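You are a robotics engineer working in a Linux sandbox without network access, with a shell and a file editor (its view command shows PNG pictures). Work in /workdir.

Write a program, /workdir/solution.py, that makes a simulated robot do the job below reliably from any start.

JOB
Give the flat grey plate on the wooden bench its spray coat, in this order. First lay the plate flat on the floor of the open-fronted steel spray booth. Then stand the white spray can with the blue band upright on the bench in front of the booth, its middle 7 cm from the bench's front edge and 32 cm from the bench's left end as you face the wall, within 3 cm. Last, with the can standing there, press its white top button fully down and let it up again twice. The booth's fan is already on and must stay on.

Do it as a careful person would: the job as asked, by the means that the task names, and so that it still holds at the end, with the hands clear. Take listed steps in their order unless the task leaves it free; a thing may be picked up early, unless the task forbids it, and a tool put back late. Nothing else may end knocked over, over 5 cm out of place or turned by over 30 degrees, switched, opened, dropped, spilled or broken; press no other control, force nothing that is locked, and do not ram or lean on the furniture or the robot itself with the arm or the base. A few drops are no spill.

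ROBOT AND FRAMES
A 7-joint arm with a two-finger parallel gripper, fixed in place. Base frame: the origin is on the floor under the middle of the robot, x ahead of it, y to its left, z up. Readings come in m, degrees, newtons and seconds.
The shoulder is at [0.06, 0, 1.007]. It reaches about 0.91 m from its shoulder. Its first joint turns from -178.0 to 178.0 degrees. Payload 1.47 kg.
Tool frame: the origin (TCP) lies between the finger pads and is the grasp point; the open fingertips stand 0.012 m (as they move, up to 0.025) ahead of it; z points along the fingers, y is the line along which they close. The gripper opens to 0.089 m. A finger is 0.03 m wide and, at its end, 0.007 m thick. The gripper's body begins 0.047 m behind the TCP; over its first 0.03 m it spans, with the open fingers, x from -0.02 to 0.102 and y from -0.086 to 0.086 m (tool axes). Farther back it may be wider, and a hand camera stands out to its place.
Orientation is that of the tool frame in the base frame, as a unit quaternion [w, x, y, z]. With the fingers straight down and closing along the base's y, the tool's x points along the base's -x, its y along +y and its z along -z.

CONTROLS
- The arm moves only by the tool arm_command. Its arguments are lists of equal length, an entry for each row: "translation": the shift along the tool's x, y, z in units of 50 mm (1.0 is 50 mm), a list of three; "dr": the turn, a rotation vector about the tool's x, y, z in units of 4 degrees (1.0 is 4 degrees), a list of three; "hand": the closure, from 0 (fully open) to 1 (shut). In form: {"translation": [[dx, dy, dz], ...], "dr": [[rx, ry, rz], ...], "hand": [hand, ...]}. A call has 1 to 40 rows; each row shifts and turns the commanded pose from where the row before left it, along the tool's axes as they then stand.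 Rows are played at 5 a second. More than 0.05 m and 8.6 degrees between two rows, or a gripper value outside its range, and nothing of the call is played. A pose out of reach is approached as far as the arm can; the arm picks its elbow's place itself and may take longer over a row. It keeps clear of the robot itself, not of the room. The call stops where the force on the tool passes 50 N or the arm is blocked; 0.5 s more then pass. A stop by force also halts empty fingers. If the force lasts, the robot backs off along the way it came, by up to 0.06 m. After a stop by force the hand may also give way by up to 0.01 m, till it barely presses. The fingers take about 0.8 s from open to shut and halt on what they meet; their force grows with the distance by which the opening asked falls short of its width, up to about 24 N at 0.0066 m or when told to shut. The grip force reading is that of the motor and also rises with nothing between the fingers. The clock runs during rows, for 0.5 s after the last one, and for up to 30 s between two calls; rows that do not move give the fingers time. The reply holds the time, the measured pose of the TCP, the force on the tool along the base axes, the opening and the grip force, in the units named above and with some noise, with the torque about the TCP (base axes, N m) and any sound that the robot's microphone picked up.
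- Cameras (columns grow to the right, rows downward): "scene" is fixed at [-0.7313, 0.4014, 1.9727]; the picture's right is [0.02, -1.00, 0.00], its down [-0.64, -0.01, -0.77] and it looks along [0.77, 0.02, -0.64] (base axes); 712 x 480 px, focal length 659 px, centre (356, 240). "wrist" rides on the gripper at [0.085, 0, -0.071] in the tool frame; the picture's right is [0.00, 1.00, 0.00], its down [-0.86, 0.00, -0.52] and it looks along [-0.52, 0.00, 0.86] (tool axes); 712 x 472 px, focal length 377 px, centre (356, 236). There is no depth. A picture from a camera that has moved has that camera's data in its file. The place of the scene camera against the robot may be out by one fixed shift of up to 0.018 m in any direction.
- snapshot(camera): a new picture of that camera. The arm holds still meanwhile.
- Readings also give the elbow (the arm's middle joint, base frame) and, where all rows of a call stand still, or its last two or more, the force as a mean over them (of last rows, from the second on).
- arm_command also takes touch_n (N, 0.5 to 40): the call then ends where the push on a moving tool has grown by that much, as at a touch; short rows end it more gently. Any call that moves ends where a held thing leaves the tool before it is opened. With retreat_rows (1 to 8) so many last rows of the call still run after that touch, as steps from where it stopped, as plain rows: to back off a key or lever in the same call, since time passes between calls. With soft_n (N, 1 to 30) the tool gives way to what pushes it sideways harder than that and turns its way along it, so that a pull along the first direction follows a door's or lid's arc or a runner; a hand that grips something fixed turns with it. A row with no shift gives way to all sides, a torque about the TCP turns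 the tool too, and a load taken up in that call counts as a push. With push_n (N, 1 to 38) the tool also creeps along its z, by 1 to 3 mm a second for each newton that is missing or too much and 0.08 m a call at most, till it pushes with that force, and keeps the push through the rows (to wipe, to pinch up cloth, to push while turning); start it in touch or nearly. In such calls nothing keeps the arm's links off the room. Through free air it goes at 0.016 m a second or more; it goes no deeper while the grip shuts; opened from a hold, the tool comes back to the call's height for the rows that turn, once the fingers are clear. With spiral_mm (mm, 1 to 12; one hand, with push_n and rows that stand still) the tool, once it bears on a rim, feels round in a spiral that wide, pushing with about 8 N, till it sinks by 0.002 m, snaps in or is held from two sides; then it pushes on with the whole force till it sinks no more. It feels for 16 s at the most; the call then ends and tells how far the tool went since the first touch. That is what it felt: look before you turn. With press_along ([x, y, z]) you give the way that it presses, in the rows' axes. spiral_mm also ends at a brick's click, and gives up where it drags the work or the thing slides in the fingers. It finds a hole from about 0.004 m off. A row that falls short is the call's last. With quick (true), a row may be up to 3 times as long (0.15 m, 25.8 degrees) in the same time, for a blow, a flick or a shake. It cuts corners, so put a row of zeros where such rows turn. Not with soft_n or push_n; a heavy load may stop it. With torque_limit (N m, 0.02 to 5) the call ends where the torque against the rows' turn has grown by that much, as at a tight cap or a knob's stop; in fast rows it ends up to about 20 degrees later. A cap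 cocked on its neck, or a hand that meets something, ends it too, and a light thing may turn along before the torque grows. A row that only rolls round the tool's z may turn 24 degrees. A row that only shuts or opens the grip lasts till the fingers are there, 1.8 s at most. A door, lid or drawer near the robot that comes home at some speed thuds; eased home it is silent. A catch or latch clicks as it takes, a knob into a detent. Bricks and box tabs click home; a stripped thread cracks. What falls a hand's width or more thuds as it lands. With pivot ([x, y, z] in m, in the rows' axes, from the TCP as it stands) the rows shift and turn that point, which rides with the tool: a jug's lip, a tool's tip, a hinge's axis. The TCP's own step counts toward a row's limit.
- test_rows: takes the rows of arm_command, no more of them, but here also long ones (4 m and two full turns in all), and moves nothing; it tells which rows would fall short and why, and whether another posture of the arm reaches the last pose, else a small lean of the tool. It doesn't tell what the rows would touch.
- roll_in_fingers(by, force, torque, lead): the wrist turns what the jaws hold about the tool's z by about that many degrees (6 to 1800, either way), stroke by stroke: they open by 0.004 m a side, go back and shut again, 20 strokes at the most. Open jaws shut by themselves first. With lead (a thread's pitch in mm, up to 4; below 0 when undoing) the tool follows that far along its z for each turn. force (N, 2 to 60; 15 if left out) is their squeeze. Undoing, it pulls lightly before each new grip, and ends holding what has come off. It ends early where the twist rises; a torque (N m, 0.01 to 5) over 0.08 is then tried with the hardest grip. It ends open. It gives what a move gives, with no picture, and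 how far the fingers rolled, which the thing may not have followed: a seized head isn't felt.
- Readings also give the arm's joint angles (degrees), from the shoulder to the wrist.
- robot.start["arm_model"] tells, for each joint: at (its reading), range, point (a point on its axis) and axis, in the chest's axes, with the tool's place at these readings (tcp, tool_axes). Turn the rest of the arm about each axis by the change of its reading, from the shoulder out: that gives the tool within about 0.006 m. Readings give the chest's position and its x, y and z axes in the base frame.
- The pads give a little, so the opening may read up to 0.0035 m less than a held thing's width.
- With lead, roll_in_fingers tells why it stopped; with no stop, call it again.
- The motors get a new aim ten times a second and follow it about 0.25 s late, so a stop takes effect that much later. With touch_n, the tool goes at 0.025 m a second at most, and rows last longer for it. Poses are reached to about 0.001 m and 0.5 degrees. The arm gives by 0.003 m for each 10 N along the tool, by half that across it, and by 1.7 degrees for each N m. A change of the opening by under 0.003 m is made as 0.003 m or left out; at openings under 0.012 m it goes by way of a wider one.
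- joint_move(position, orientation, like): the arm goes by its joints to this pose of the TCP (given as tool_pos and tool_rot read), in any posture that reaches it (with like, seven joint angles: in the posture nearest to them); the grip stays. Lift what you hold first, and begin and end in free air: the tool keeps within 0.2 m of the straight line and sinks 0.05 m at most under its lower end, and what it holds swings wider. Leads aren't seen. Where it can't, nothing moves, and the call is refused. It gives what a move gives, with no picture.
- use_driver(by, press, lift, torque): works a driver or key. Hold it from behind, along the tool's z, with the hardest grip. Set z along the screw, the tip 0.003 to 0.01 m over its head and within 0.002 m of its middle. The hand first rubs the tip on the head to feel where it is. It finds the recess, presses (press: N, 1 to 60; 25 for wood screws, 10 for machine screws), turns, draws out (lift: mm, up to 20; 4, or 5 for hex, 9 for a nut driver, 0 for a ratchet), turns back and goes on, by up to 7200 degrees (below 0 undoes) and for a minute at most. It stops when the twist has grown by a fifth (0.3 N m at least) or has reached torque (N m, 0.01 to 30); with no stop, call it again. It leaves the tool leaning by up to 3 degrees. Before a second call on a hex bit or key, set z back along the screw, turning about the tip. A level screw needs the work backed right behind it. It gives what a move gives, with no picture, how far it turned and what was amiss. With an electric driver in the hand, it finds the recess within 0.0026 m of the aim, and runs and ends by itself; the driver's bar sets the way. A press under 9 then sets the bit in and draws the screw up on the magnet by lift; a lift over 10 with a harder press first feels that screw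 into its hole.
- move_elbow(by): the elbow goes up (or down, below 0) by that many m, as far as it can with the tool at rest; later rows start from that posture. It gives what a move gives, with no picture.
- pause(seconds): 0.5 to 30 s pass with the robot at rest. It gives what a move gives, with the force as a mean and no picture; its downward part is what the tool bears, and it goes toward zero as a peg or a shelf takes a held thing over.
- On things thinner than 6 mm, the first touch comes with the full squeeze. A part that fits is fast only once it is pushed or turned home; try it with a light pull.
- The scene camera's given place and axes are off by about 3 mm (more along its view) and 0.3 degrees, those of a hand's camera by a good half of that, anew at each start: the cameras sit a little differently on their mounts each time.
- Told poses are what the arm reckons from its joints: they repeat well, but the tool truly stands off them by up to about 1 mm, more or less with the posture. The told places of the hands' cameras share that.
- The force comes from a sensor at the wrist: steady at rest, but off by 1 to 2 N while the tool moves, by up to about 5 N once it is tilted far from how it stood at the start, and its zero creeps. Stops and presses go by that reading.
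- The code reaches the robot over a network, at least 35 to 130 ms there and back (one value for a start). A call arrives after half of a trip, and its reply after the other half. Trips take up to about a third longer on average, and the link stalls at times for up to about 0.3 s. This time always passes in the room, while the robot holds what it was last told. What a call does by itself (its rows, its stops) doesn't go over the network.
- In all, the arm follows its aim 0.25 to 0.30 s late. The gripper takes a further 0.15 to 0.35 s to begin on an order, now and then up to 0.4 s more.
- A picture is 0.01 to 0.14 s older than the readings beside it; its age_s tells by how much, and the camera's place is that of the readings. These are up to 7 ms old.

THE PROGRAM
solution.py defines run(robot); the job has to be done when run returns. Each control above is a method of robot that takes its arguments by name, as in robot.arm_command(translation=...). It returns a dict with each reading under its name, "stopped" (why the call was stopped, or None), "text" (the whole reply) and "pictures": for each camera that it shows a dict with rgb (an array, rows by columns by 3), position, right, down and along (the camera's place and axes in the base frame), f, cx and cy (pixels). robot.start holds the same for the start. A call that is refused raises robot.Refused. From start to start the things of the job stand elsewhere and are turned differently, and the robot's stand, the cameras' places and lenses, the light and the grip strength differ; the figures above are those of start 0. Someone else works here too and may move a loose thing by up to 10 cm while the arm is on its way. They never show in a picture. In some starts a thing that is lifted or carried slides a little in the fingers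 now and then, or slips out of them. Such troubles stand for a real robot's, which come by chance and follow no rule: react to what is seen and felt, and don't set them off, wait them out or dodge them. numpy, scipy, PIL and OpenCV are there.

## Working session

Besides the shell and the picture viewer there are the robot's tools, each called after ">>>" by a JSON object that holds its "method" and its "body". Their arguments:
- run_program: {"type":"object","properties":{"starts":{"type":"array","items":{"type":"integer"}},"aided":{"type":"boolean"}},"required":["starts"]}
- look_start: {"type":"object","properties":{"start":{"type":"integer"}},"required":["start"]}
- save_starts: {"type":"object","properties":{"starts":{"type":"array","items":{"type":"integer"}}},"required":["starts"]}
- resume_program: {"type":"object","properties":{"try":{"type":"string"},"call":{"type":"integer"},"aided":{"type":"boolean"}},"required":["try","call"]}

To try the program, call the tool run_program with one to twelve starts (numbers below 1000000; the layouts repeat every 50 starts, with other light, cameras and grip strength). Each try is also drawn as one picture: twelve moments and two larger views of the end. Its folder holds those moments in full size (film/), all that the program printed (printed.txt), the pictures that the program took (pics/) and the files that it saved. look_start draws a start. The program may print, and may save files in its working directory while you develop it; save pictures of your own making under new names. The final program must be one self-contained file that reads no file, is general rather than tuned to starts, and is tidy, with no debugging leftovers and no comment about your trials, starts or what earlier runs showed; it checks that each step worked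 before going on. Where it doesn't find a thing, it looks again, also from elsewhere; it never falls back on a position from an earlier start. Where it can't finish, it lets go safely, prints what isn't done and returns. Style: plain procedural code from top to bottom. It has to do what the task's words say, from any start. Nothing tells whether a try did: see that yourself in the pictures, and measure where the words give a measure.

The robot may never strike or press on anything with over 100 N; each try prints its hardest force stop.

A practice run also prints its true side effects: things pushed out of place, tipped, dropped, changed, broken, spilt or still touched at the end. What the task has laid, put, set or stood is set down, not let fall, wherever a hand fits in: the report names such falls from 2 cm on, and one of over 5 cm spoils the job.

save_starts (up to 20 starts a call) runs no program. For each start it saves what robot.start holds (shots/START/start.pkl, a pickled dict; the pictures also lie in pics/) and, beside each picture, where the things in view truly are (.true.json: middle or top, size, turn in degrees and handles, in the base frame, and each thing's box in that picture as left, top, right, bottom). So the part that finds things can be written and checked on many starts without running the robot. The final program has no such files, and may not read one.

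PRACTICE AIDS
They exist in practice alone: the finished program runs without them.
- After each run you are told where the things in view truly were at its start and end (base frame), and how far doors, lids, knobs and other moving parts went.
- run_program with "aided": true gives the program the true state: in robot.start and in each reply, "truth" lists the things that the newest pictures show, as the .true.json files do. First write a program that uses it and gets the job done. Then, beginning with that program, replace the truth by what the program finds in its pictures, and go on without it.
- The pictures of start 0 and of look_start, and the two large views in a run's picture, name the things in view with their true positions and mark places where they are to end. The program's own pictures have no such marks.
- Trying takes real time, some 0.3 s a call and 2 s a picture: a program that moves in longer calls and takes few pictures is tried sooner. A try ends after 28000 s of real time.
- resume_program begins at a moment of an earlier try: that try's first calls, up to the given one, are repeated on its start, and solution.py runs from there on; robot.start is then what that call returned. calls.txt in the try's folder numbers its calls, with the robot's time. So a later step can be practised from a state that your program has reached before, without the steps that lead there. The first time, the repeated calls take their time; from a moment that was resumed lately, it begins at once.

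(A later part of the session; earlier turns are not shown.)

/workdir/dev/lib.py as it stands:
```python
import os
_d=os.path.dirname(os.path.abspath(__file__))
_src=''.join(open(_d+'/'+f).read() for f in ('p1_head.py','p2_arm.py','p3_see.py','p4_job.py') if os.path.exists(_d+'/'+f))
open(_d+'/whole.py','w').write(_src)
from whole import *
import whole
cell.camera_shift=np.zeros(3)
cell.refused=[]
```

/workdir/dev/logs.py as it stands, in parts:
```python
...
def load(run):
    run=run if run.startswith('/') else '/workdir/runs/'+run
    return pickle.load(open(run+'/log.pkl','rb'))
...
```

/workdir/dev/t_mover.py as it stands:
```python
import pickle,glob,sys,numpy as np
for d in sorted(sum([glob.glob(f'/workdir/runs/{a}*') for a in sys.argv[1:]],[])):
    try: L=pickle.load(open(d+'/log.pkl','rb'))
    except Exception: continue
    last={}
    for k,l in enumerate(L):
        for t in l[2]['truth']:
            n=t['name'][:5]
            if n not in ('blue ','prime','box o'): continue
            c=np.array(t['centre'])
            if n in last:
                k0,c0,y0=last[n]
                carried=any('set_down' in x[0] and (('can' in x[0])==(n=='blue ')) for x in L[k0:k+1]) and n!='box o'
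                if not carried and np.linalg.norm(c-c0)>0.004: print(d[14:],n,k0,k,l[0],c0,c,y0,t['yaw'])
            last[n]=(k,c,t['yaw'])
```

```bash
cd /workdir/dev; cat p3_see.py
```

```text
# ---------------------------------------------------------------- pictures

def make_view(picture, on_hand):
    """A smoothed picture with its camera, and a mask of what the fingers leave free."""
    image = cv2.GaussianBlur(np.asarray(picture["rgb"], np.float32), (0, 0), 0.9)
    free = np.pad(np.ones(np.array(image.shape[:2]) - 6, np.float32), 3)
    if on_hand:
        for side in (-1, 1):
            cv2.fillPoly(free, [np.int32(FINGER_OUTLINE * (side, 1) + (picture["cx"], picture["cy"]))], 0)
    return SimpleNamespace(image=image, free=free, on_hand=on_hand, f=picture["f"],
                           centre=np.array([picture["cx"], picture["cy"]]) - 0.5,
                           place=np.array(picture["position"]),
                           axes=np.array([picture["right"], picture["down"], picture["along"]]))


def look(camera="wrist"):
    return make_view(cell.robot.snapshot(camera=camera)["pictures"][camera], camera == "wrist")


def eye(view):
    return to_bench(view.place + view.on_hand * cell.camera_shift @ view.axes)


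def project(view, points):
    local = (points - eye(view)) @ (view.axes @ cell.axes).T
    return view.centre + view.f * local[..., :2] / np.maximum(local[..., 2:], 1e-4)


def sample(image, pixels):
    """The image at a table of pixels; zero outside it."""
    return cv2.remap(image, np.float32(pixels.clip(-99, 9999)), None, cv2.INTER_LINEAR)


def warmth(colours):
    """0 for grey, about 0.6 for wood, below 0 for blue."""
    return 1 - (colours[..., 2] + 4) / (colours[..., 0] + 4)


def box_entry(start, ray, box):
    """How far along the rays they enter a box (infinite where they miss), and through which axis."""
    ray = np.where(np.abs(ray) < 1e-6, 1e-6, ray)
    ends = [[(corner[k] - start[..., k]) / ray[..., k] for corner in box] for k in range(3)]
    near = [np.minimum(*pair) for pair in ends]
    enter = np.maximum(np.maximum(near[0], near[1]), near[2])
    leave = np.minimum(np.minimum(np.maximum(*ends[0]), np.maximum(*ends[1])), np.maximum(*ends[2]))
    return np.where((enter < leave) & (enter > 0), enter, np.inf), near[1] == enter


def in_sight(view, points):
    """Which of a table of points show in the view, past the fingers, the booth's walls and the cabinet."""
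    seen = sample(view.free, project(view, points)) > 0.99
    for box in (*FIXTURES[1:3], BOOTH_ROOF, CABINET):
        seen &= box_entry(eye(view), points - eye(view), box)[0] > 0.97
    return seen


def fit_outline(outline, guess, views, reaches, slack, tint=0):
    """Pull an outline onto the edges in the views.

    outline(values, view) gives points, their tangents and which of them show. reaches are the
    search widths in pixels, slack is how far each value may stray at small cost, and tint
    gives edges of colour that much more weight than edges of brightness.
    Returns the values, the share of the shown points that lie on an edge, and how many show.
    """
    guess, values = np.array(guess, float), np.array(guess, float)

    def misfit(trial):
        parts = [((project(view, outline(trial, view)[0][used]) - edges) * normals).sum(1)
                 for view, used, edges, normals in matches]
        return np.concatenate(parts + [(trial - guess) / slack])

    for reach in reaches:
        matches, shown_count = [], 0
        for view in views:
            points, tangents, shown = outline(values, view)
            pixels = project(view, points)
            normals = (project(view, points + 1e-3 * tangents) - pixels)[:, ::-1] * (1, -1)
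            normals /= np.linalg.norm(normals, axis=1, keepdims=True) + 1e-9
            steps = np.arange(-reach - 2, reach + 3)
            lines = pixels[:, None] + steps[:, None] * normals[:, None]
            strips = sum(sample(view.image, lines + k * normals[:, None, ::-1] * (1, -1)) for k in (-2, 0, 2))
            strips = np.log(strips / 3 + 20)
            strips += tint * (strips - strips.mean(2, keepdims=True))
            slope = np.linalg.norm(strips[:, 2:] - strips[:, :-2], axis=2)
            peak = 1 + (slope[:, 1:-1] * (1 - 0.4 * (steps[2:-2] / reach) ** 2)).argmax(1)
            left, top, right = (slope[np.arange(len(peak)), peak + k] for k in (-1, 0, 1))
            offset = steps[peak + 1] + (0.5 * (right - left) / np.maximum(2 * top - left - right, 1e-6)).clip(-1, 1)
            used = shown & (top > 0.05) & (top >= left) & (top >= right)
            matches.append((view, used, (pixels + offset[:, None] * normals)[used], normals[used]))
            shown_count += shown.sum()
        values = least_squares(misfit, values, x_scale=slack, loss="cauchy", f_scale=max(1, reach / 6)).x
    on_edge = np.sum(np.abs(misfit(values)[:-len(values)]) < 2)
    return values, on_edge / max(shown_count, 1), shown_count


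def line_points(lines, spacing):
    """Points along straight lines, and their tangents."""
    points, tangents = [], []
    for first, last in np.array(lines, float):
        length = np.linalg.norm(last - first)
        count = int(round(length / spacing))
        points.append(first + np.outer((np.arange(count) + 0.5) / count, last - first))
        tangents.append(np.tile((last - first) / length, (count, 1)))
    return np.vstack(points), np.vstack(tangents)


def peaks(scores, places, count, apart):
    """The indices of the best scores that lie apart from each other."""
    scores, found = scores.copy(), []
    for _ in range(count):
        found.append(scores.argmax())
        scores[np.linalg.norm(places - places[found[-1]], axis=1) < apart] = -np.inf
    return found


# ---------------------------------------------------------------- finding the bench

def surface_odds(view, spacing):
    """Rays through a grid of pixels, and the log odds that each shows each kind of surface."""
    rows, columns = np.nonzero(view.free[spacing // 2::spacing, spacing // 2::spacing])
    pixels = np.stack([columns, rows], 1) * spacing + spacing // 2
    colours = cv2.blur(view.image, (5, 5))[pixels[:, 1], pixels[:, 0]]
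    warm = warmth(colours)
    looks = np.stack([warm, (colours[:, 1] + 4) / (colours[:, 0] + 4) + 0.45 * warm, colours[:, 0] / 255], 1)
    means, spreads = SURFACE_LOOKS[:, None, :3], SURFACE_LOOKS[:, None, 3:]
    density = np.exp(-0.5 * (((looks - means) / spreads) ** 2).sum(2)) / spreads.prod(2)
    rays = np.c_[(pixels - view.centre) / view.f, np.ones(len(pixels))] @ view.axes
    return rays, np.log(density + 15)


def bench_scores(samples, yaw, shoulders):
    """How well the colours agree with the bench at one yaw, for many places of the shoulder beside it."""
    axes = Rotation.from_euler("z", yaw, degrees=True).as_matrix()
    foot = np.array(cell.reading["chest position"]) * (1, 1, 0) + (SHOULDER_AHEAD, 0, BENCH_HEIGHT)
    scores = np.zeros(len(shoulders))
    for view, (rays, odds) in samples:
        start, rays = np.float32(shoulders + (view.place - foot) @ axes)[:, None], np.float32(rays @ axes)
        nearest = np.full((len(shoulders), len(rays)), np.inf, np.float32)
        gain = np.broadcast_to(odds[0], nearest.shape)
        for box, front, rest in ((BENCH, 1, 1), (BOOTH, 2, 3), (CABINET, 4, 4), (WALL, 5, 5)):
            distance, by_front = box_entry(start, rays, box)
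            gain = np.where(distance < nearest, np.where(by_front, odds[front], odds[rest]), gain)
            nearest = np.minimum(nearest, distance)
        scores += gain.mean(1)
    return [(score, yaw, place, foot - axes @ place) for score, place in zip(scores, shoulders)]


def guess_bench(views):
    """Search all places and turns of the bench for the one that explains the views' colours best."""
    samples = [(view, surface_odds(view, 28)) for view in views]
    places = np.mgrid[0:1.3:0.05, -0.65:-0.1:0.05, 0:1].reshape(3, -1).T
    tops = [max(bench_scores(samples, yaw, places), key=lambda top: top[0]) for yaw in range(0, 360, 6)]
    samples = [(view, surface_odds(view, 12)) for view in views]
    around = np.mgrid[-2:3, -2:3, 0:1].reshape(3, -1).T
    tops = sorted(tops, key=lambda top: -top[0])[:3]
    for step, turn in ((0.025, 3), (0.012, 1.5), (0.006, 0.7)):
        tops = [max((top for k in range(-2, 3) for top in bench_scores(samples, yaw + k * turn, place + step * around)),
                    key=lambda top: top[0]) for _, yaw, place, _ in tops]
    _, yaw, _, corner = max(tops, key=lambda top: top[0])
    set_bench(corner, yaw)


def fit_bench(views):
    """Refine the bench frame on the edges of the bench, the booth and the cabinet; say if they fit."""
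    points, tangents = line_points(FURNITURE_EDGES, 0.012)
    shown = {id(view): in_sight(view, points[None])[0] for view in views}

    def outline(values, view):
        turn = Rotation.from_euler("z", values[2], degrees=True).as_matrix()
        return points @ turn.T + (values[0], values[1], 0), tangents, shown[id(view)]

    (du, dv, turn), share, count = fit_outline(outline, (0, 0, 0), views, (16, 10, 6, 4), np.array([0.03, 0.03, 3]))
    set_bench(cell.origin + cell.axes @ (du, dv, 0), cell.yaw + turn)
    return share > 0.5 and count > 50


def calibrate_camera(views):
    """Find how the hand camera sits on its mount from where the open fingers show."""
    points, tangents = line_points([np.array(line) * (1, side, 1) for line in FINGER_EDGES for side in (-1, 1)], 0.002)

    def outline(values, view):
        to_room = view.axes @ cell.axes
        local = (points - CAMERA_PLACE) @ CAMERA_AXES.T - values
        return eye(view) + local @ to_room, tangents @ CAMERA_AXES.T @ to_room, np.ones(len(points), bool)

    shift, share, _ = fit_outline(outline, (0, 0, 0), views, (18, 8, 4), np.full(3, 0.003))
    if share > 0.5:
        cell.camera_shift = shift
    return share > 0.5


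# ---------------------------------------------------------------- finding the things

def can_outline(can, view):
    """The rims of the button, the neck, the shoulder and the band, and the two flanks of the can.

    A can is [u, v, z, tilt about u, tilt about v]: the place of its foot, were it set upright about its band.
    """
    axes = Rotation.from_rotvec((can[3], can[4], 0), degrees=True).as_matrix().T
    foot = can[:3] + (BAND_LOW + BAND_HIGH) / 2 * ((0, 0, 1) - axes[2])
    toward = axes @ (eye(view) - foot)
    angles = np.arctan2(toward[1], toward[0]) + np.radians(np.arange(0, 360, 10))
    rings = [(BUTTON_TOP - 0.001, BUTTON_RADIUS), (NECK_HEIGHT, NECK_RADIUS),
             (CAN_SHOULDER, CAN_RADIUS), (BAND_LOW, CAN_RADIUS)]
    flank = np.arccos(min(1.0, CAN_RADIUS / np.hypot(*toward[:2])))
    spots = [(height, radius, angle) for height, radius in rings for angle in angles]
    spots += [(height, CAN_RADIUS, angles[0] + side * flank) for height in np.arange(0.02, 0.15, 0.01) for side in (-1, 1)]
    height, radius, angle = np.array(spots).T
    points = np.stack([radius * np.cos(angle), radius * np.sin(angle), height], 1)
    tangents = np.stack([-np.sin(angle), np.cos(angle), 0 * angle], 1)
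    tangents[len(rings) * len(angles):] = (0, 0, 1)
    shown = sample(view.free, project(view, foot + points @ axes)[None])[0] > 0.99
    shown &= (height > CAN_SHOULDER - 0.002) | (np.hypot(*toward[:2]) > 2 * CAN_RADIUS)
    for level, width in rings[:3] + [(0.194, BUTTON_RADIUS), (0.1725, 0.0235)]:
        crossing = points + (toward - points) * ((level - height) / (toward[2] - height))[:, None]
        shown &= (level <= height) | (np.hypot(*crossing[:, :2].T) > width - 0.0003)
    return foot + points @ axes, tangents @ axes, shown


def can_at(place, tilt=(0, 0)):
    return np.r_[place[:2], PLATE_HEIGHT / 2, tilt[:2]]


def leans(can):
    return np.hypot(can[3], can[4]) > 4


def fit_can(view, guess):
    """Fit the can's outline; an upright guess stays upright."""
    reach = int(np.clip(0.005 * view.f / np.linalg.norm(eye(view) - guess[:3] - (0, 0, NECK_HEIGHT)), 4, 12))
    slack = np.array([0.01, 0.01, 0.003 if view.on_hand else 0.0002] + 2 * [6 if leans(guess) else 0.001])
    return fit_outline(can_outline, guess, [view], [2 * reach] * int(leans(guess)) + [reach, reach // 2 + 2, 4], slack)


def can_ring(view, feet, height, radius, angles):
    """The colours on a ring round each of many supposed cans, at angles from the side that faces the camera."""
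    angles = np.arctan2(*(eye(view) - feet)[:, 1::-1].T)[:, None] + np.radians(angles)
    ring = np.stack([radius * np.cos(angles), radius * np.sin(angles), np.full(angles.shape, height)], 2)
    return sample(view.image, project(view, feet[:, None] + ring))


def band_scores(view, feet):
    """How well a blue band of the right height shows over each foot."""
    heights = (BAND_LOW - 0.012, BAND_LOW + 0.005, BAND_HIGH - 0.005, BAND_HIGH + 0.01)
    colours = np.array([can_ring(view, feet, height, CAN_RADIUS, np.arange(-60, 61, 15)) for height in heights])
    return (-1, 1, 1, -1) @ (colours[..., 2] > 1.15 * colours[..., :2].max(3) + 4).mean(2)


def neck_scores(view, feet, margin):
    """How well a white neck on a darker shoulder shows over each foot."""
    around = np.arange(0, 360, 20)
    white = np.minimum(can_ring(view, feet, BUTTON_TOP, 0.003, around),
                       can_ring(view, feet, NECK_HEIGHT, NECK_RADIUS - margin, around))
    dark = can_ring(view, feet, NECK_HEIGHT - margin, NECK_RADIUS + margin, around)
    return np.log((white[..., 2] + 30) / (dark[..., 2] + 30)).mean(1)


def can_fits(view, expected):
    """Good fits for the standing can. It shows by its blue band or its white top, and may lean on an edge."""
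    feet = np.mgrid[0:1.3:0.005, -0.03:0.42:0.005, 0.004:1].reshape(3, -1).T
    feet = feet[in_sight(view, (feet + (0, 0, NECK_HEIGHT))[:, None])[:, 0]]
    if not len(feet):
        return []
    band, neck = band_scores(view, feet), neck_scores(view, feet, 0.004)
    guesses = [can_at(feet[k]) for k in peaks(band, feet, 2, 0.03) if band[k] > 0.5]
    guesses += [] if expected is None else [can_at(expected, expected[3:] * leans(expected))]
    tilted = [can_at(guess, 10 * heading(yaw)) for guess in guesses[:1] for yaw in range(0, 360, 45)]
    for k in peaks(neck, feet, 4 * view.on_hand, 0.02):
        nearby = feet[k] + 0.001 * np.mgrid[-6:7, -6:7, 0:1].reshape(3, -1).T
        guesses.append(can_at(nearby[neck_scores(view, nearby, 0.0015).argmax()]))
    fits = [fit_can(view, guess) for guess in guesses]
    best = max((share for _, share, count in fits if count > 50), default=0)
    if view.on_hand and best < 0.75:
        fits += [(can, share, count) for can, share, count in (fit_can(view, guess) for guess in tilted)
                 if leans(can) and share > best + 0.15 and count > 100]
    return [(can, share, count) for can, share, count in fits if share > 0.55 and count > 50 and -0.012 < can[2] < 0.025]


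def floor_under(point):
    inside = BOOTH[0][0] < point[0] < BOOTH[1][0] and point[1] > BOOTH[0][1] - 0.02
    return BOOTH_FLOOR if inside else 0.0


def plate_bounds(plate):
    """The least and the greatest u and v of the plate."""
    reach = np.abs(heading(plate[3])) * PLATE_LENGTH / 2 + np.abs(heading(plate[3] + 90)) * PLATE_WIDTH / 2
    return plate[:2] - reach[:2], plate[:2] + reach[:2]


def could_lie(plate):
    """Whether a plate can rest so: on the bench, and not along a booth wall, where the floor's edges pass for its own."""
    low, high = plate_bounds(plate)
    if floor_under(plate) and min(low[0] - BOOTH[0][0], BOOTH[1][0] - high[0]) < 0.02:
        return False
    return 0 < plate[0] < BENCH[1][0] and plate[1] > 0 and abs(plate[2] - floor_under(plate)) < 0.009


def plate_outline(plate, view):
    """The four bevelled sides of the plate [u, v, z, yaw], each where it stands out farthest in the view."""
    axes = np.array([heading(plate[3]), heading(plate[3] + 90), (0, 0, 1)])
    corners = np.array([(1, 1, 0), (-1, 1, 0), (-1, -1, 0), (1, -1, 0)]) * (PLATE_LENGTH / 2, PLATE_WIDTH / 2, 0)
    points, tangents = line_points(list(zip(corners, np.roll(corners, -1, 0))), 0.005)
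    points, tangents = plate[:3] + points @ axes, tangents @ axes
    inward = np.cross((0, 0, 1), tangents)
    insets = np.array([1, 0, 0, 1]) * PLATE_BEVEL
    heights = np.array([0, PLATE_BEVEL, PLATE_HEIGHT - PLATE_BEVEL, PLATE_HEIGHT])
    toward = eye(view) - points
    outermost = (((toward * inward).sum(1, keepdims=True) - insets) / (toward[:, 2:] - heights)).argmax(1)
    points += insets[outermost, None] * inward + heights[outermost, None] * (0, 0, 1)
    return points, tangents, sample(view.free, project(view, points)[None])[0] > 0.99


def fit_plate(view, guess):
    reach = int(np.clip(0.005 * view.f / np.linalg.norm(eye(view) - guess[:3]), 4, 24))
    slack = np.array([0.01, 0.01, 0.001 if view.on_hand else 0.0002, 5])
    return fit_outline(plate_outline, guess, [view], (reach, reach // 2 + 2, 4), slack, tint=2)


def plate_fits(view, expected):
    """Good fits for the flat plate as [u, v, z, yaw]: a grey rectangle of its size with four sharp sides."""
    step, middle = 0.0025, np.array([0.65, 0.25, PLATE_HEIGHT / 2])
    points = middle + step * np.stack(np.meshgrid(np.arange(-270, 270), np.arange(-130, 130), [0]), -1)[:, :, 0]
    colours, seen = sample(view.image, project(view, points)), np.float32(in_sight(view, points))
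    grey = np.float32(np.interp(warmth(colours), (-0.3, -0.1, 0.4, 0.6), (0, 1, 1, 0.2)) * (colours[..., 0] > 25))
    top_view = np.dstack([np.log(colours + 20), seen, grey])
    length, width = round(PLATE_LENGTH / step), round(PLATE_WIDTH / step)
    if not seen.any():
        return []
    found = []
    for yaw in range(0, 180, 5):
        turn = np.array([heading(yaw)[:2], heading(yaw + 90)[:2]])
        cells = np.argwhere(seen)[::7, ::-1] @ turn.T
        first, size = cells.min(0) - length // 2, np.int32(np.ptp(cells, axis=0)) + length
        turned = cv2.warpAffine(top_view, np.c_[turn, -first], tuple(size.tolist()))
        sides = []
        for axis, span, half in ((0, length, width // 2), (1, width, length // 2)):
            before, after = np.roll(turned, 1, axis), np.roll(turned, -1, axis)
            jump = (after - before)[..., :3] * (before[..., 3:4] * after[..., 3:4] > 0.99)
            jump = np.linalg.norm(cv2.blur(jump, (span // 2, 1) if axis == 0 else (1, span // 2)), axis=2)
            jump = np.sqrt(np.minimum(jump, 0.5))
            sides += [np.roll(jump, (a * half, b * span // 4), (axis, 1 - axis)) for a in (-1, 1) for b in (-1, 1)]
        score = np.mean(sides, 0) * cv2.blur(turned[..., 4] * turned[..., 3], (length - 4, width - 4))
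        row, column = np.unravel_index(score.argmax(), score.shape)
        place = points[0, 0, :2] + step * (first + (column, row)) @ turn
        found.append((score.max(), *place, 0.0, yaw))
    found = np.array(found)
    guesses = [found[k, 1:] for k in peaks(found[:, 0], found[:, 1:] * (1, 1, 0, 0.002), 3, 0.02)]
    guesses += [] if expected is None else [expected]
    fits = [fit_plate(view, np.r_[guess[:2], floor_under(guess), guess[3]]) for guess in guesses]
    return [(plate, share, count) for plate, share, count in fits if share > 0.6 and count > 50 and could_lie(plate)]


def find(fits_in, views, expected=None):
    """The place of the best fit in any of the views, or None."""
    fits = [fit for view in views for fit in fits_in(view, expected)]
    return max(fits, key=lambda fit: fit[1] * fit[2])[0] if fits else None


def find_clutter(views, belongs):
    """Low walls that cover whatever stands on the open bench, except where belongs(points) holds.

    Something stands at a place if no view shows bare wood through the air above it. Glare is told
    apart by keeping some of the wood's colour and by showing in one view only.
    """
    feet = np.stack(np.meshgrid(np.arange(0.01, 1.27, 0.006), np.arange(0.01, 0.45, 0.006), [0]), -1)[:, :, 0]
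    free = belongs(feet)
    for low, high in (BOOTH, FIXTURES[6]):
        free |= (feet[..., 0] > low[0] - 0.02) & (feet[..., 0] < high[0] + 0.02) & (feet[..., 1] > low[1] - 0.01)
    shown = [in_sight(view, feet) for view in views]
    wood = np.median(np.concatenate([warmth(sample(view.image, project(view, feet)))[seen & ~free]
                                     for view, seen in zip(views, shown)]))
    covered, woodiness = np.zeros(free.shape, int), np.zeros(free.shape)
    for view in views:
        for height in (0.03, 0.06, 0.09):
            points = feet + (0, 0, height)
            seen = in_sight(view, points)
            woodiness = np.maximum(woodiness, seen * warmth(sample(view.image, project(view, points))) / wood)
            covered += seen
    pale = ndimage.binary_opening(~free & (woodiness < 0.68) & (covered >= 3) & np.any(shown, 0), np.ones((2, 2)))
    standing = ndimage.binary_propagation(pale & (woodiness < 0.45) & (covered > 3), mask=pale)
    rows = ndimage.find_objects(ndimage.label(standing, [[0, 0, 0], [1, 1, 1], [0, 0, 0]])[0])
    return [(feet[row][0, 0], feet[row][0, -1] + (0, 0, CLUTTER_HEIGHT - 0.006), 0.006) for row in rows]
```

View /workdir/start0/pics/000_scene.png

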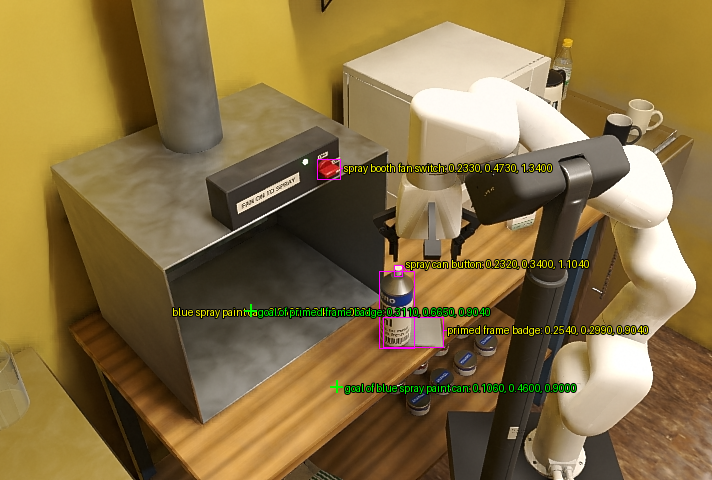

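```bash
cd /workdir; ls; ls runs 2>/dev/null | tail -5; ls dev; cat dev/dbg.py; sed -n 1,200p dev/fake.py
```

```text
dev
pics
runs
shots
solution.py
start0
summ.py
012_start27
012_start28
012_start29
012_start54
012_start71
aid1.py
bak
canov.py
common.py
crop.py
dbg.py
diag.py
emu.py
fake.py
fk.sh
kin0.py
kin1.py
lay.py
lay2.py
lib.py
logs.py
mk.sh
ov.py
p1_head.py
p2_arm.py
p2_old.py
p3_see.py
p4_job.py
sheet.py
sph.py
stats.py
summ.py
t_bench.py
t_can.py
t_can2.py
t_clut.py
t_clut2.py
t_dbg.py
t_fing.py
t_lay.py
t_log.py
t_mover.py
t_ov.py
t_plate.py
t_plate2.py
t_tilt.py
t_wood.py
whole.py
x_feat.py
x_jm.py
x_ref.py
xbase.py


# ---- development wrapper
import pickle, time, traceback
np.set_printoptions(precision=4, suppress=True, linewidth=200)
LOG = []
_f = open('log.txt', 'w')
def say(*a): print(*a, file=_f, flush=True)
class Proxy:
    def __init__(self, robot):
        self.r, self.start, self.Refused = robot, robot.start, robot.Refused
        self.th = {t['name']: t for t in robot.start.get('truth', [])}
        self.n = 0
    def __getattr__(self, name):
        def call(**k):
            try:
                r = getattr(self.r, name)(**k); self.n += 1
            except self.Refused as e:
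                say('REFUSED', name, e, k.get('like'), 'from', cell.reading['joint angles'], 'gap', clearance(np.array([k['like']]), []) if 'like' in k else '')
                raise
            who = '>'.join(f.name for f in traceback.extract_stack()[-6:-1] if f.name not in ('wrapped', 'run', 'job', '<module>'))
            if name == 'snapshot':
                p = dict(r['pictures'][k['camera']])
                LOG.append((who, k['camera'], dict(pictures={k['camera']: p}, truth=r.get('truth', [])), dict(cell.reading, pictures=None, can=getattr(cell, 'can', None), plate=getattr(cell, 'plate', None)),
                            dict(origin=getattr(cell, 'origin', None), axes=getattr(cell, 'axes', None), shift=cell.camera_shift)))
                s = ''
                for t in r.get('truth', []):
                    self.th[t['name']] = t
                    if hasattr(cell, 'origin') and t['name'][:5] in ('blue ', 'prime', 'box o'):
                        s += f" | {t['name'][:5]} {to_bench(t['centre']).round(3)} yaw {wrap(t['yaw'] - np.degrees(np.arctan2(cell.axes[1, 0], cell.axes[0, 0])), 180):.0f} tilt {t['tilt']}"
                    if t['name'] == 'spray can button': s += f" btn {t.get('now')}"
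                say(f'#{self.n} PIC {len(LOG) - 1} {k["camera"]} {who}{s}')
            else:
                old = cell.reading; cell.reading = r
                pose = tool_pose() if hasattr(cell, 'origin') else None
                gap = clearance(np.array([r['joint angles']], float), [])[0] if pose is not None else 0
                cell.reading = old
                say(f'#{self.n} {name[:5]} {who} t{r["clock"]} {pose} J{np.int32(r["joint angles"])} F{r["wrist_force"]} M{r["moment"]} g{r["finger_gap"]}/{r["finger_force"]} c{gap:.3f}',
                      ('STOP ' + r['stopped'][:70]) if r['stopped'] else '', 'REACH' if 'out of reach' in r['text'] and name != 'move_elbow' else '',
                      [l for l in r['text'].split('\n') if 'sound' in l.lower() or 'heard' in l.lower()] or '')
            return r
        return call
def _trace(name):
    f = globals()[name]
    def wrapped(*a, **k):
        t = time.process_time(); r = f(*a, **k)
        say(f'   {name} ({time.process_time() - t:.1f}s) ->', (len(r), r[-1][:5] if len(r) else None) if name == 'plan_route' else (len(r), np.min([c[0] for c in r], 0), np.max([c[1] for c in r], 0)) if name == 'find_clutter' and r else [f'{x[0]} {x[1]:.2f} {x[2]}' for x in r] if name.endswith('fits') else str(r).replace('\n', ''))
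        return r
    globals()[name] = wrapped
for _n in ('can_fits', 'plate_fits', 'find_clutter', 'plan_route', 'fit_bench', 'calibrate_camera', 'reach_can', 'reach_plate', 'push_button', 'lift', 'carry'):
    _trace(_n)
_set_down = set_down
def set_down():
    if hasattr(cell, 'origin'): look()
    _set_down()
job = run
def run(robot):
    p = Proxy(robot)
    try:
        job(p)
    finally:
        if 'spray booth floor' in p.th and hasattr(cell, 'origin'):
            b = p.th['spray booth floor']
            say('FRAME error at can spot', (to_bench(np.array(b['top']) - 0.29 * heading(b['yaw'] + 90))[:2] - CAN_SPOT) * 1000)
        pickle.dump(LOG, open('log.pkl', 'wb'))
"""kinematic stand-in: python fake.py [-p seed] ids"""
from common import *
from lib import *
import whole,sys,time,traceback,io,contextlib
class Fake:
    class Refused(Exception): pass
    def __init__(s,i,rng=None,verbose=False):
        st=start(i); th=truth(i); s.o,s.a,_,_=frame(th); cell.reading=st; set_bench(s.o,np.degrees(s.a)); s.start=st
        s.can=to_bench(th['blue spray paint can']['centre'])-(0,0,0.092)
        p=th['primed frame badge']; s.plate=np.r_[to_bench(p['centre'])-(0,0,0.004),p['yaw']-np.degrees(s.a)]
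        s.clutter=[]
        B={0:(1.023,0.117),7:(1.122,0.119),15:(1.11,0.119),11:(1.077,0.122),25:(1.162,0.183),4:(1.161,0.085),21:(1.088,0.12),16:(1.109,0.12)}.get(i)
        if B and rng is None:
            G=np.stack(np.meshgrid(np.arange(0.9,1.27,0.006),np.arange(0.01,0.45,0.006),[0]),-1)[:,:,0]
            M=(np.abs((G-(*B,0))@np.array([heading(-20),heading(70)]).T)<(0.038,0.016)).all(-1)
            s.clutter=[(g[m][0],g[m][-1]+(0,0,0.099),0.006) for g,m in zip(G,M) if m.any()]
        if rng is not None and os.environ.get('SYN'): s.synth(rng)
        elif rng is not None: s.shuffle(rng)
        s.init=(s.can.copy(),s.plate.copy())
        s.J=np.array([st['joint angles']],float); s.gap=0.0888; s.held=None; s.clock=0; s.minc=(1,None); s.minel=1; s.verbose=verbose; s.minroom=99; s.calls=0
    def synth(s,rng):
        J=np.array([s.start['joint angles']],float); sh0=cell.shoulder.copy()
        for _ in range(10000):
            yaw=round(np.degrees(s.a)); sh=np.r_[sh0[:2]+rng.uniform(-1,1,2)*(0.11,0.06),0]; sh[1]=min(sh[1],-0.28 if yaw==0 else -0.22 if yaw==-90 else -0.237)
            A=Rotation.from_euler('z',yaw,degrees=True).as_matrix(); set_bench(np.array([0.06,0,0])-A@sh,yaw)
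            p=np.r_[rng.uniform(0.25,1.1),rng.uniform(0.04,0.26),0,rng.uniform(0,360)]; c=p[:3]+0.046*heading(p[3])+(0,0,0.008)
            C=np.array([p[:3]+x*0.065*heading(p[3])+y*0.0425*heading(p[3]+90) for x in(-1,0,1) for y in(-1,0,1)])
            def dist(P): return min(np.linalg.norm(np.maximum(np.maximum(np.array(b[0])[:2]-P[:,:2],P[:,:2]-np.array(b[1])[:2]),0),axis=1).min() for b in (BOOTH,CABINET))
            B=(rng.uniform(1.0,1.24),rng.choice([0.12,0.12,0.12,0.085,0.18]))
            if c[1]>0.005 and dist(C)>0.01 and dist(c[None])>0.06 and 0.3<apart(p,sh)<0.72 and apart(np.array(B),p)>0.11 and apart(np.array(B),c)>0.12 and clearance(J,[])[0]>0.02 and apart(sh,PLATE_SPOT)<0.76: break
        s.plate,s.can=p,c; s.note=f'yaw {yaw} sh {sh[:2].round(2)} box {np.round(B,2)}'
        G=np.stack(np.meshgrid(np.arange(0.9,1.27,0.006),np.arange(0.01,0.45,0.006),[0]),-1)[:,:,0]
        M=(np.abs((G-(*B,0))@np.array([heading(-20),heading(70)]).T)<(0.038,0.016)).all(-1)
        s.clutter=[(g[m][0],g[m][-1]+(0,0,0.099),0.006) for g,m in zip(G,M) if m.any()]
    def shuffle(s,rng):
        for _ in range(1000):
            a=rng.uniform(0,360); d=rng.uniform(0,0.1)*heading(a); t=rng.uniform(-90,90)
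            p=s.plate+np.r_[d,t]; c=p[:3]+Rotation.from_euler('z',t,degrees=True).apply(s.can-s.plate[:3])
            C=np.array([p[:3]+x*0.065*heading(p[3])+y*0.0425*heading(p[3]+90) for x in(-1,0,1) for y in(-1,0,1)])
            def dist(P): return min(np.linalg.norm(np.maximum(np.maximum(np.array(b[0])[:2]-P[:,:2],P[:,:2]-np.array(b[1])[:2]),0),axis=1).min() for b in (BOOTH,CABINET))
            if p[1]>0.035 and c[1]>0.005 and dist(C)>0.01 and dist(c[None])>0.06 and p[0]<1.1: s.plate,s.can=p,c; return
    def tool(s):
        O,F=link_frames(s.J); return O[0,7],F[0,7],O[0]
    def reply(s,stopped=None,text=''):
        p,R,O=s.tool(); q=Rotation.from_matrix(cell.axes@R).as_quat(); s.calls+=1
        f={None:0,'can':-3.7,'plate':-1.4}[s.held]+getattr(s,'push',0)
        r=dict(s.start,tool_pos=cell.origin+cell.axes@p,tool_rot=[q[3],*q[:3]],wrist_force=[0,0,f],finger_gap=s.gap,stopped=stopped,text=text,clock=s.clock); r['joint angles']=s.J[0].copy()
        return r
    def track(s):
        p,R,O=s.tool()
        if s.held=='can': s.can=p+R@s.rel
        if s.held=='plate': s.plate=np.r_[p+R@s.rel,np.degrees(np.arctan2(R[0,1],-R[1,1]))]
        c=clearance(s.J,s.clutter)[0]; s.minj2=min(getattr(s,'minj2',0),s.J[0,1])
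        if not hasattr(s,'c0'): s.c0=min(0.03,clearance(np.array([s.start['joint angles']]),[])[0]); s.free=False
        if not s.free and c>=s.c0-0.003 and c<0.03: c=1
        else: s.free=s.free or c>=0.03
        if c<s.minc[0]: s.minc=(float(round(c,3)),'>'.join(f.name for f in traceback.extract_stack()[-8:-3]))
        s.minel=min(s.minel,O[3,2]-O[0,2]); s.minroom=min(s.minroom,joint_room(s.J)[0])
    def arm_command(s,translation,dr,hand,touch_n=None):
        assert len(translation)<=40
        p,R,_=s.tool()
        for t,d,h in zip(translation,dr,hand):
            assert np.linalg.norm(t)<=1 and np.linalg.norm(d)*4<=8.6
            p=p+R@np.array(t)*0.05; R=R@Rotation.from_rotvec(np.array(d)*4,degrees=True).as_matrix(); s.clock+=0.2
            stop=None
            if h==1 and s.gap==0:
                if p[2]<0.225: s.push=getattr(s,'push',0)+(0.225-p[2])*1800; p[2]=0.225
                elif p[2]>0.226: s.push=0
            if touch_n:
                low=(p+R@s.rel)[2] if s.held else p[2]-0.012*abs(R[2,2])-0.015*abs(R[2,0])
                if low<floor_under(p): p[2]+=floor_under(p)-low; stop='touch'
            pose=np.r_[p,np.degrees(np.arctan2(R[0,1],-R[1,1])),np.degrees(np.arctan2(R[2,0],-R[2,2]))]
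            s.J,miss=follow(s.J,pose[None],4); s.track()
            if miss[0]>0.003: return s.reply(text='out of reach')
            if stop: return s.reply(stop)
            if h==0: s.gap,s.held=0.0888,None
            elif h==1: s.gap=0
            elif s.held is None:
                s.held='can' if h==CAN_CLOSURE else 'plate'; s.gap=0.0652 if h==CAN_CLOSURE else 0.0848
                s.rel=(getattr(s,s.held)[:3]-p)@R
        return s.reply()
    def joint_move(s,position,orientation,like):
        J0=s.J.copy()
        for k in (0.25,0.5,0.75,1):
            s.J=J0+k*(np.array(like)-J0); s.track()
            if s.held: s.minz=min(getattr(s,'minz',1),getattr(s,s.held)[2]-(0.013 if s.held=='plate' else 0)*0)
        s.clock+=1.0; return s.reply()
    def pause(s,seconds):
        if os.environ.get('MV') and s.held=='can' and s.plate[1]>0.3 and not hasattr(s,'moved'):
            r=np.random.default_rng(); s.moved=1; s.plate=s.plate+np.r_[r.uniform(0.05,0.1)*heading(r.uniform(0,360)),r.uniform(-25,25)]; s.notes.append(f'MOVED{s.plate[:2].round(2)}')
        return s.pause2(seconds)
    def pause2(s,seconds): s.clock+=seconds; return s.reply()
    def move_elbow(s,by):
        p,R,O=s.tool(); pose=np.r_[p,np.degrees(np.arctan2(R[0,1],-R[1,1])),np.degrees(np.arctan2(R[2,0],-R[2,2]))]; z0=O[3,2]
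        for _ in range(200):
            O,F=link_frames(s.J); ax=F[0,:7,:,2]*JOINT_SIGNS[:,None]
            n=np.linalg.svd(np.c_[np.cross(ax,O[0,7]-O[0,:7]),ax].T)[2][-1]
            J,_=follow(s.J+np.array([[2],[-2]])*n,np.array([pose,pose]),2); z=link_frames(J)[0][:,3,2]; k=z.argmax()
            if z[k]<O[0,3,2]+1e-4 or z[k]>z0+by or joint_room(J)[k]<-5: break
            s.J=J[k:k+1]; s.track()
        s.clock+=1.5; return s.reply()
def one(i,rng=None,verbose=False):
    F=Fake(i,rng)
    whole.look=lambda camera='wrist':camera
    whole.can_fits=lambda v,e:[(np.r_[F.can,0,0],1,99)]; whole.plate_fits=lambda v,e:[(F.plate.copy(),1,99)]
    whole.guess_bench=lambda v:None; whole.fit_bench=lambda v:True; whole.calibrate_camera=lambda v:True
    whole.find_clutter=lambda v,b:F.clutter
    out=io.StringIO(); t=time.time(); F.notes=[]
    T=whole.__dict__.setdefault('_travel',whole.travel); C=whole.__dict__.setdefault('_carry',whole.carry)
    def tr(*a):
        r=T(*a); F.notes.append(f'{sys._getframe(1).f_code.co_name[:9]}({r[3]:.0f},{r[4]:.0f})'); return r
    def ca(*a):
        r=C(*a); F.notes.append(f'->{tool_pose()[3]:.0f}@{tool_pose()[0]:.1f}'); return r
    whole.travel=tr; whole.carry=ca
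    with contextlib.redirect_stdout(out): run(F)
    o=out.getvalue().strip()
    print(i,'OK' if o.startswith('Done') else 'FAIL '+o[:70],f'cpu {time.time()-t:.0f} clock {F.clock:.0f} calls {F.calls} minc {F.minc} minz {getattr(F,"minz",0):.3f} elbow {F.minel:.2f} room {F.minroom:.0f} j2 {F.minj2:.0f}',' '.join(n for n in F.notes if n[:6]!='survey' or os.environ.get('SV')),*([x.round(3) for x in F.init] if rng else []),getattr(F,'note',''),flush=True)
if __name__=='__main__':
    a=sys.argv[1:]; seed=None
    if a and a[0]=='-p': seed=int(a[1]); a=a[2:]
    for i in [int(x) for x in a] or ids(): one(i,None if seed is None else np.random.default_rng(seed*100+i))
```

```bash
cd /workdir; python - <<'E'
import json,glob
f=sorted(glob.glob('shots/0/pics/*scene*.true.json'))[0]
for t in json.load(open(f)) if isinstance(json.load(open(f)),list) else json.load(open(f))['things']: print(t)
E
cd dev; python t_mover.py 012; python t_mover.py 011; python t_mover.py 010
```

```text
{'name': 'primed frame badge', 'centre': [0.254, 0.299, 0.904], 'size': [0.13, 0.085, 0.008], 'yaw': 88.0, 'tilt': 0, 'foot_top_z': [0.9, 0.908], 'box': [383, 317, 443, 347]}
{'name': 'spray booth floor', 'top': [0.311, 0.665, 0.904], 'size': [0.28, 0.2], 'yaw': -45.0}
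{'name': 'blue spray paint can', 'centre': [0.232, 0.34, 1.0], 'size': [0.066, 0.066, 0.184], 'yaw': 178.0, 'tilt': 0, 'foot_top_z': [0.908, 1.092], 'box': [379, 271, 414, 348]}
{'name': 'spray can button', 'centre': [0.232, 0.34, 1.104], 'handles': [[0.232, 0.34, 1.112]], 'moves': 'slides', 'axis': [0.0, 0.0, -1.0], 'now': -0.0, 'shut_open': [0.0, 0.004], 'box': [394, 265, 402, 276]}
{'name': 'spray booth fan switch', 'centre': [0.233, 0.473, 1.34], 'handles': [[0.228, 0.468, 1.34]], 'moves': 'turns', 'axis': [0.71, 0.71, 0.0], 'pivot': [0.241, 0.481, 1.34], 'now': 90.0, 'shut_open': [0.0, 90.0], 'box': [317, 159, 340, 179]}
012_start24 prime 20 21 move_can>reach_can>look [0.387 0.513 0.908] [0.347 0.449 0.908] -47.0 -28.0
011_start19 prime 17 18 lay_plate>reach_plate>look [0.252 0.298 0.904] [0.159 0.321 0.904] -53.0 -55.0
011_start4 prime 26 27 move_can>reach_can>look [0.457 0.444 0.908] [0.394 0.421 0.908] -102.0 -103.0
010_start9 prime 18 19 lay_plate>reach_plate>look [ 0.06  -0.433  0.904] [ 0.044 -0.483  0.904] -160.0 -160.0
```

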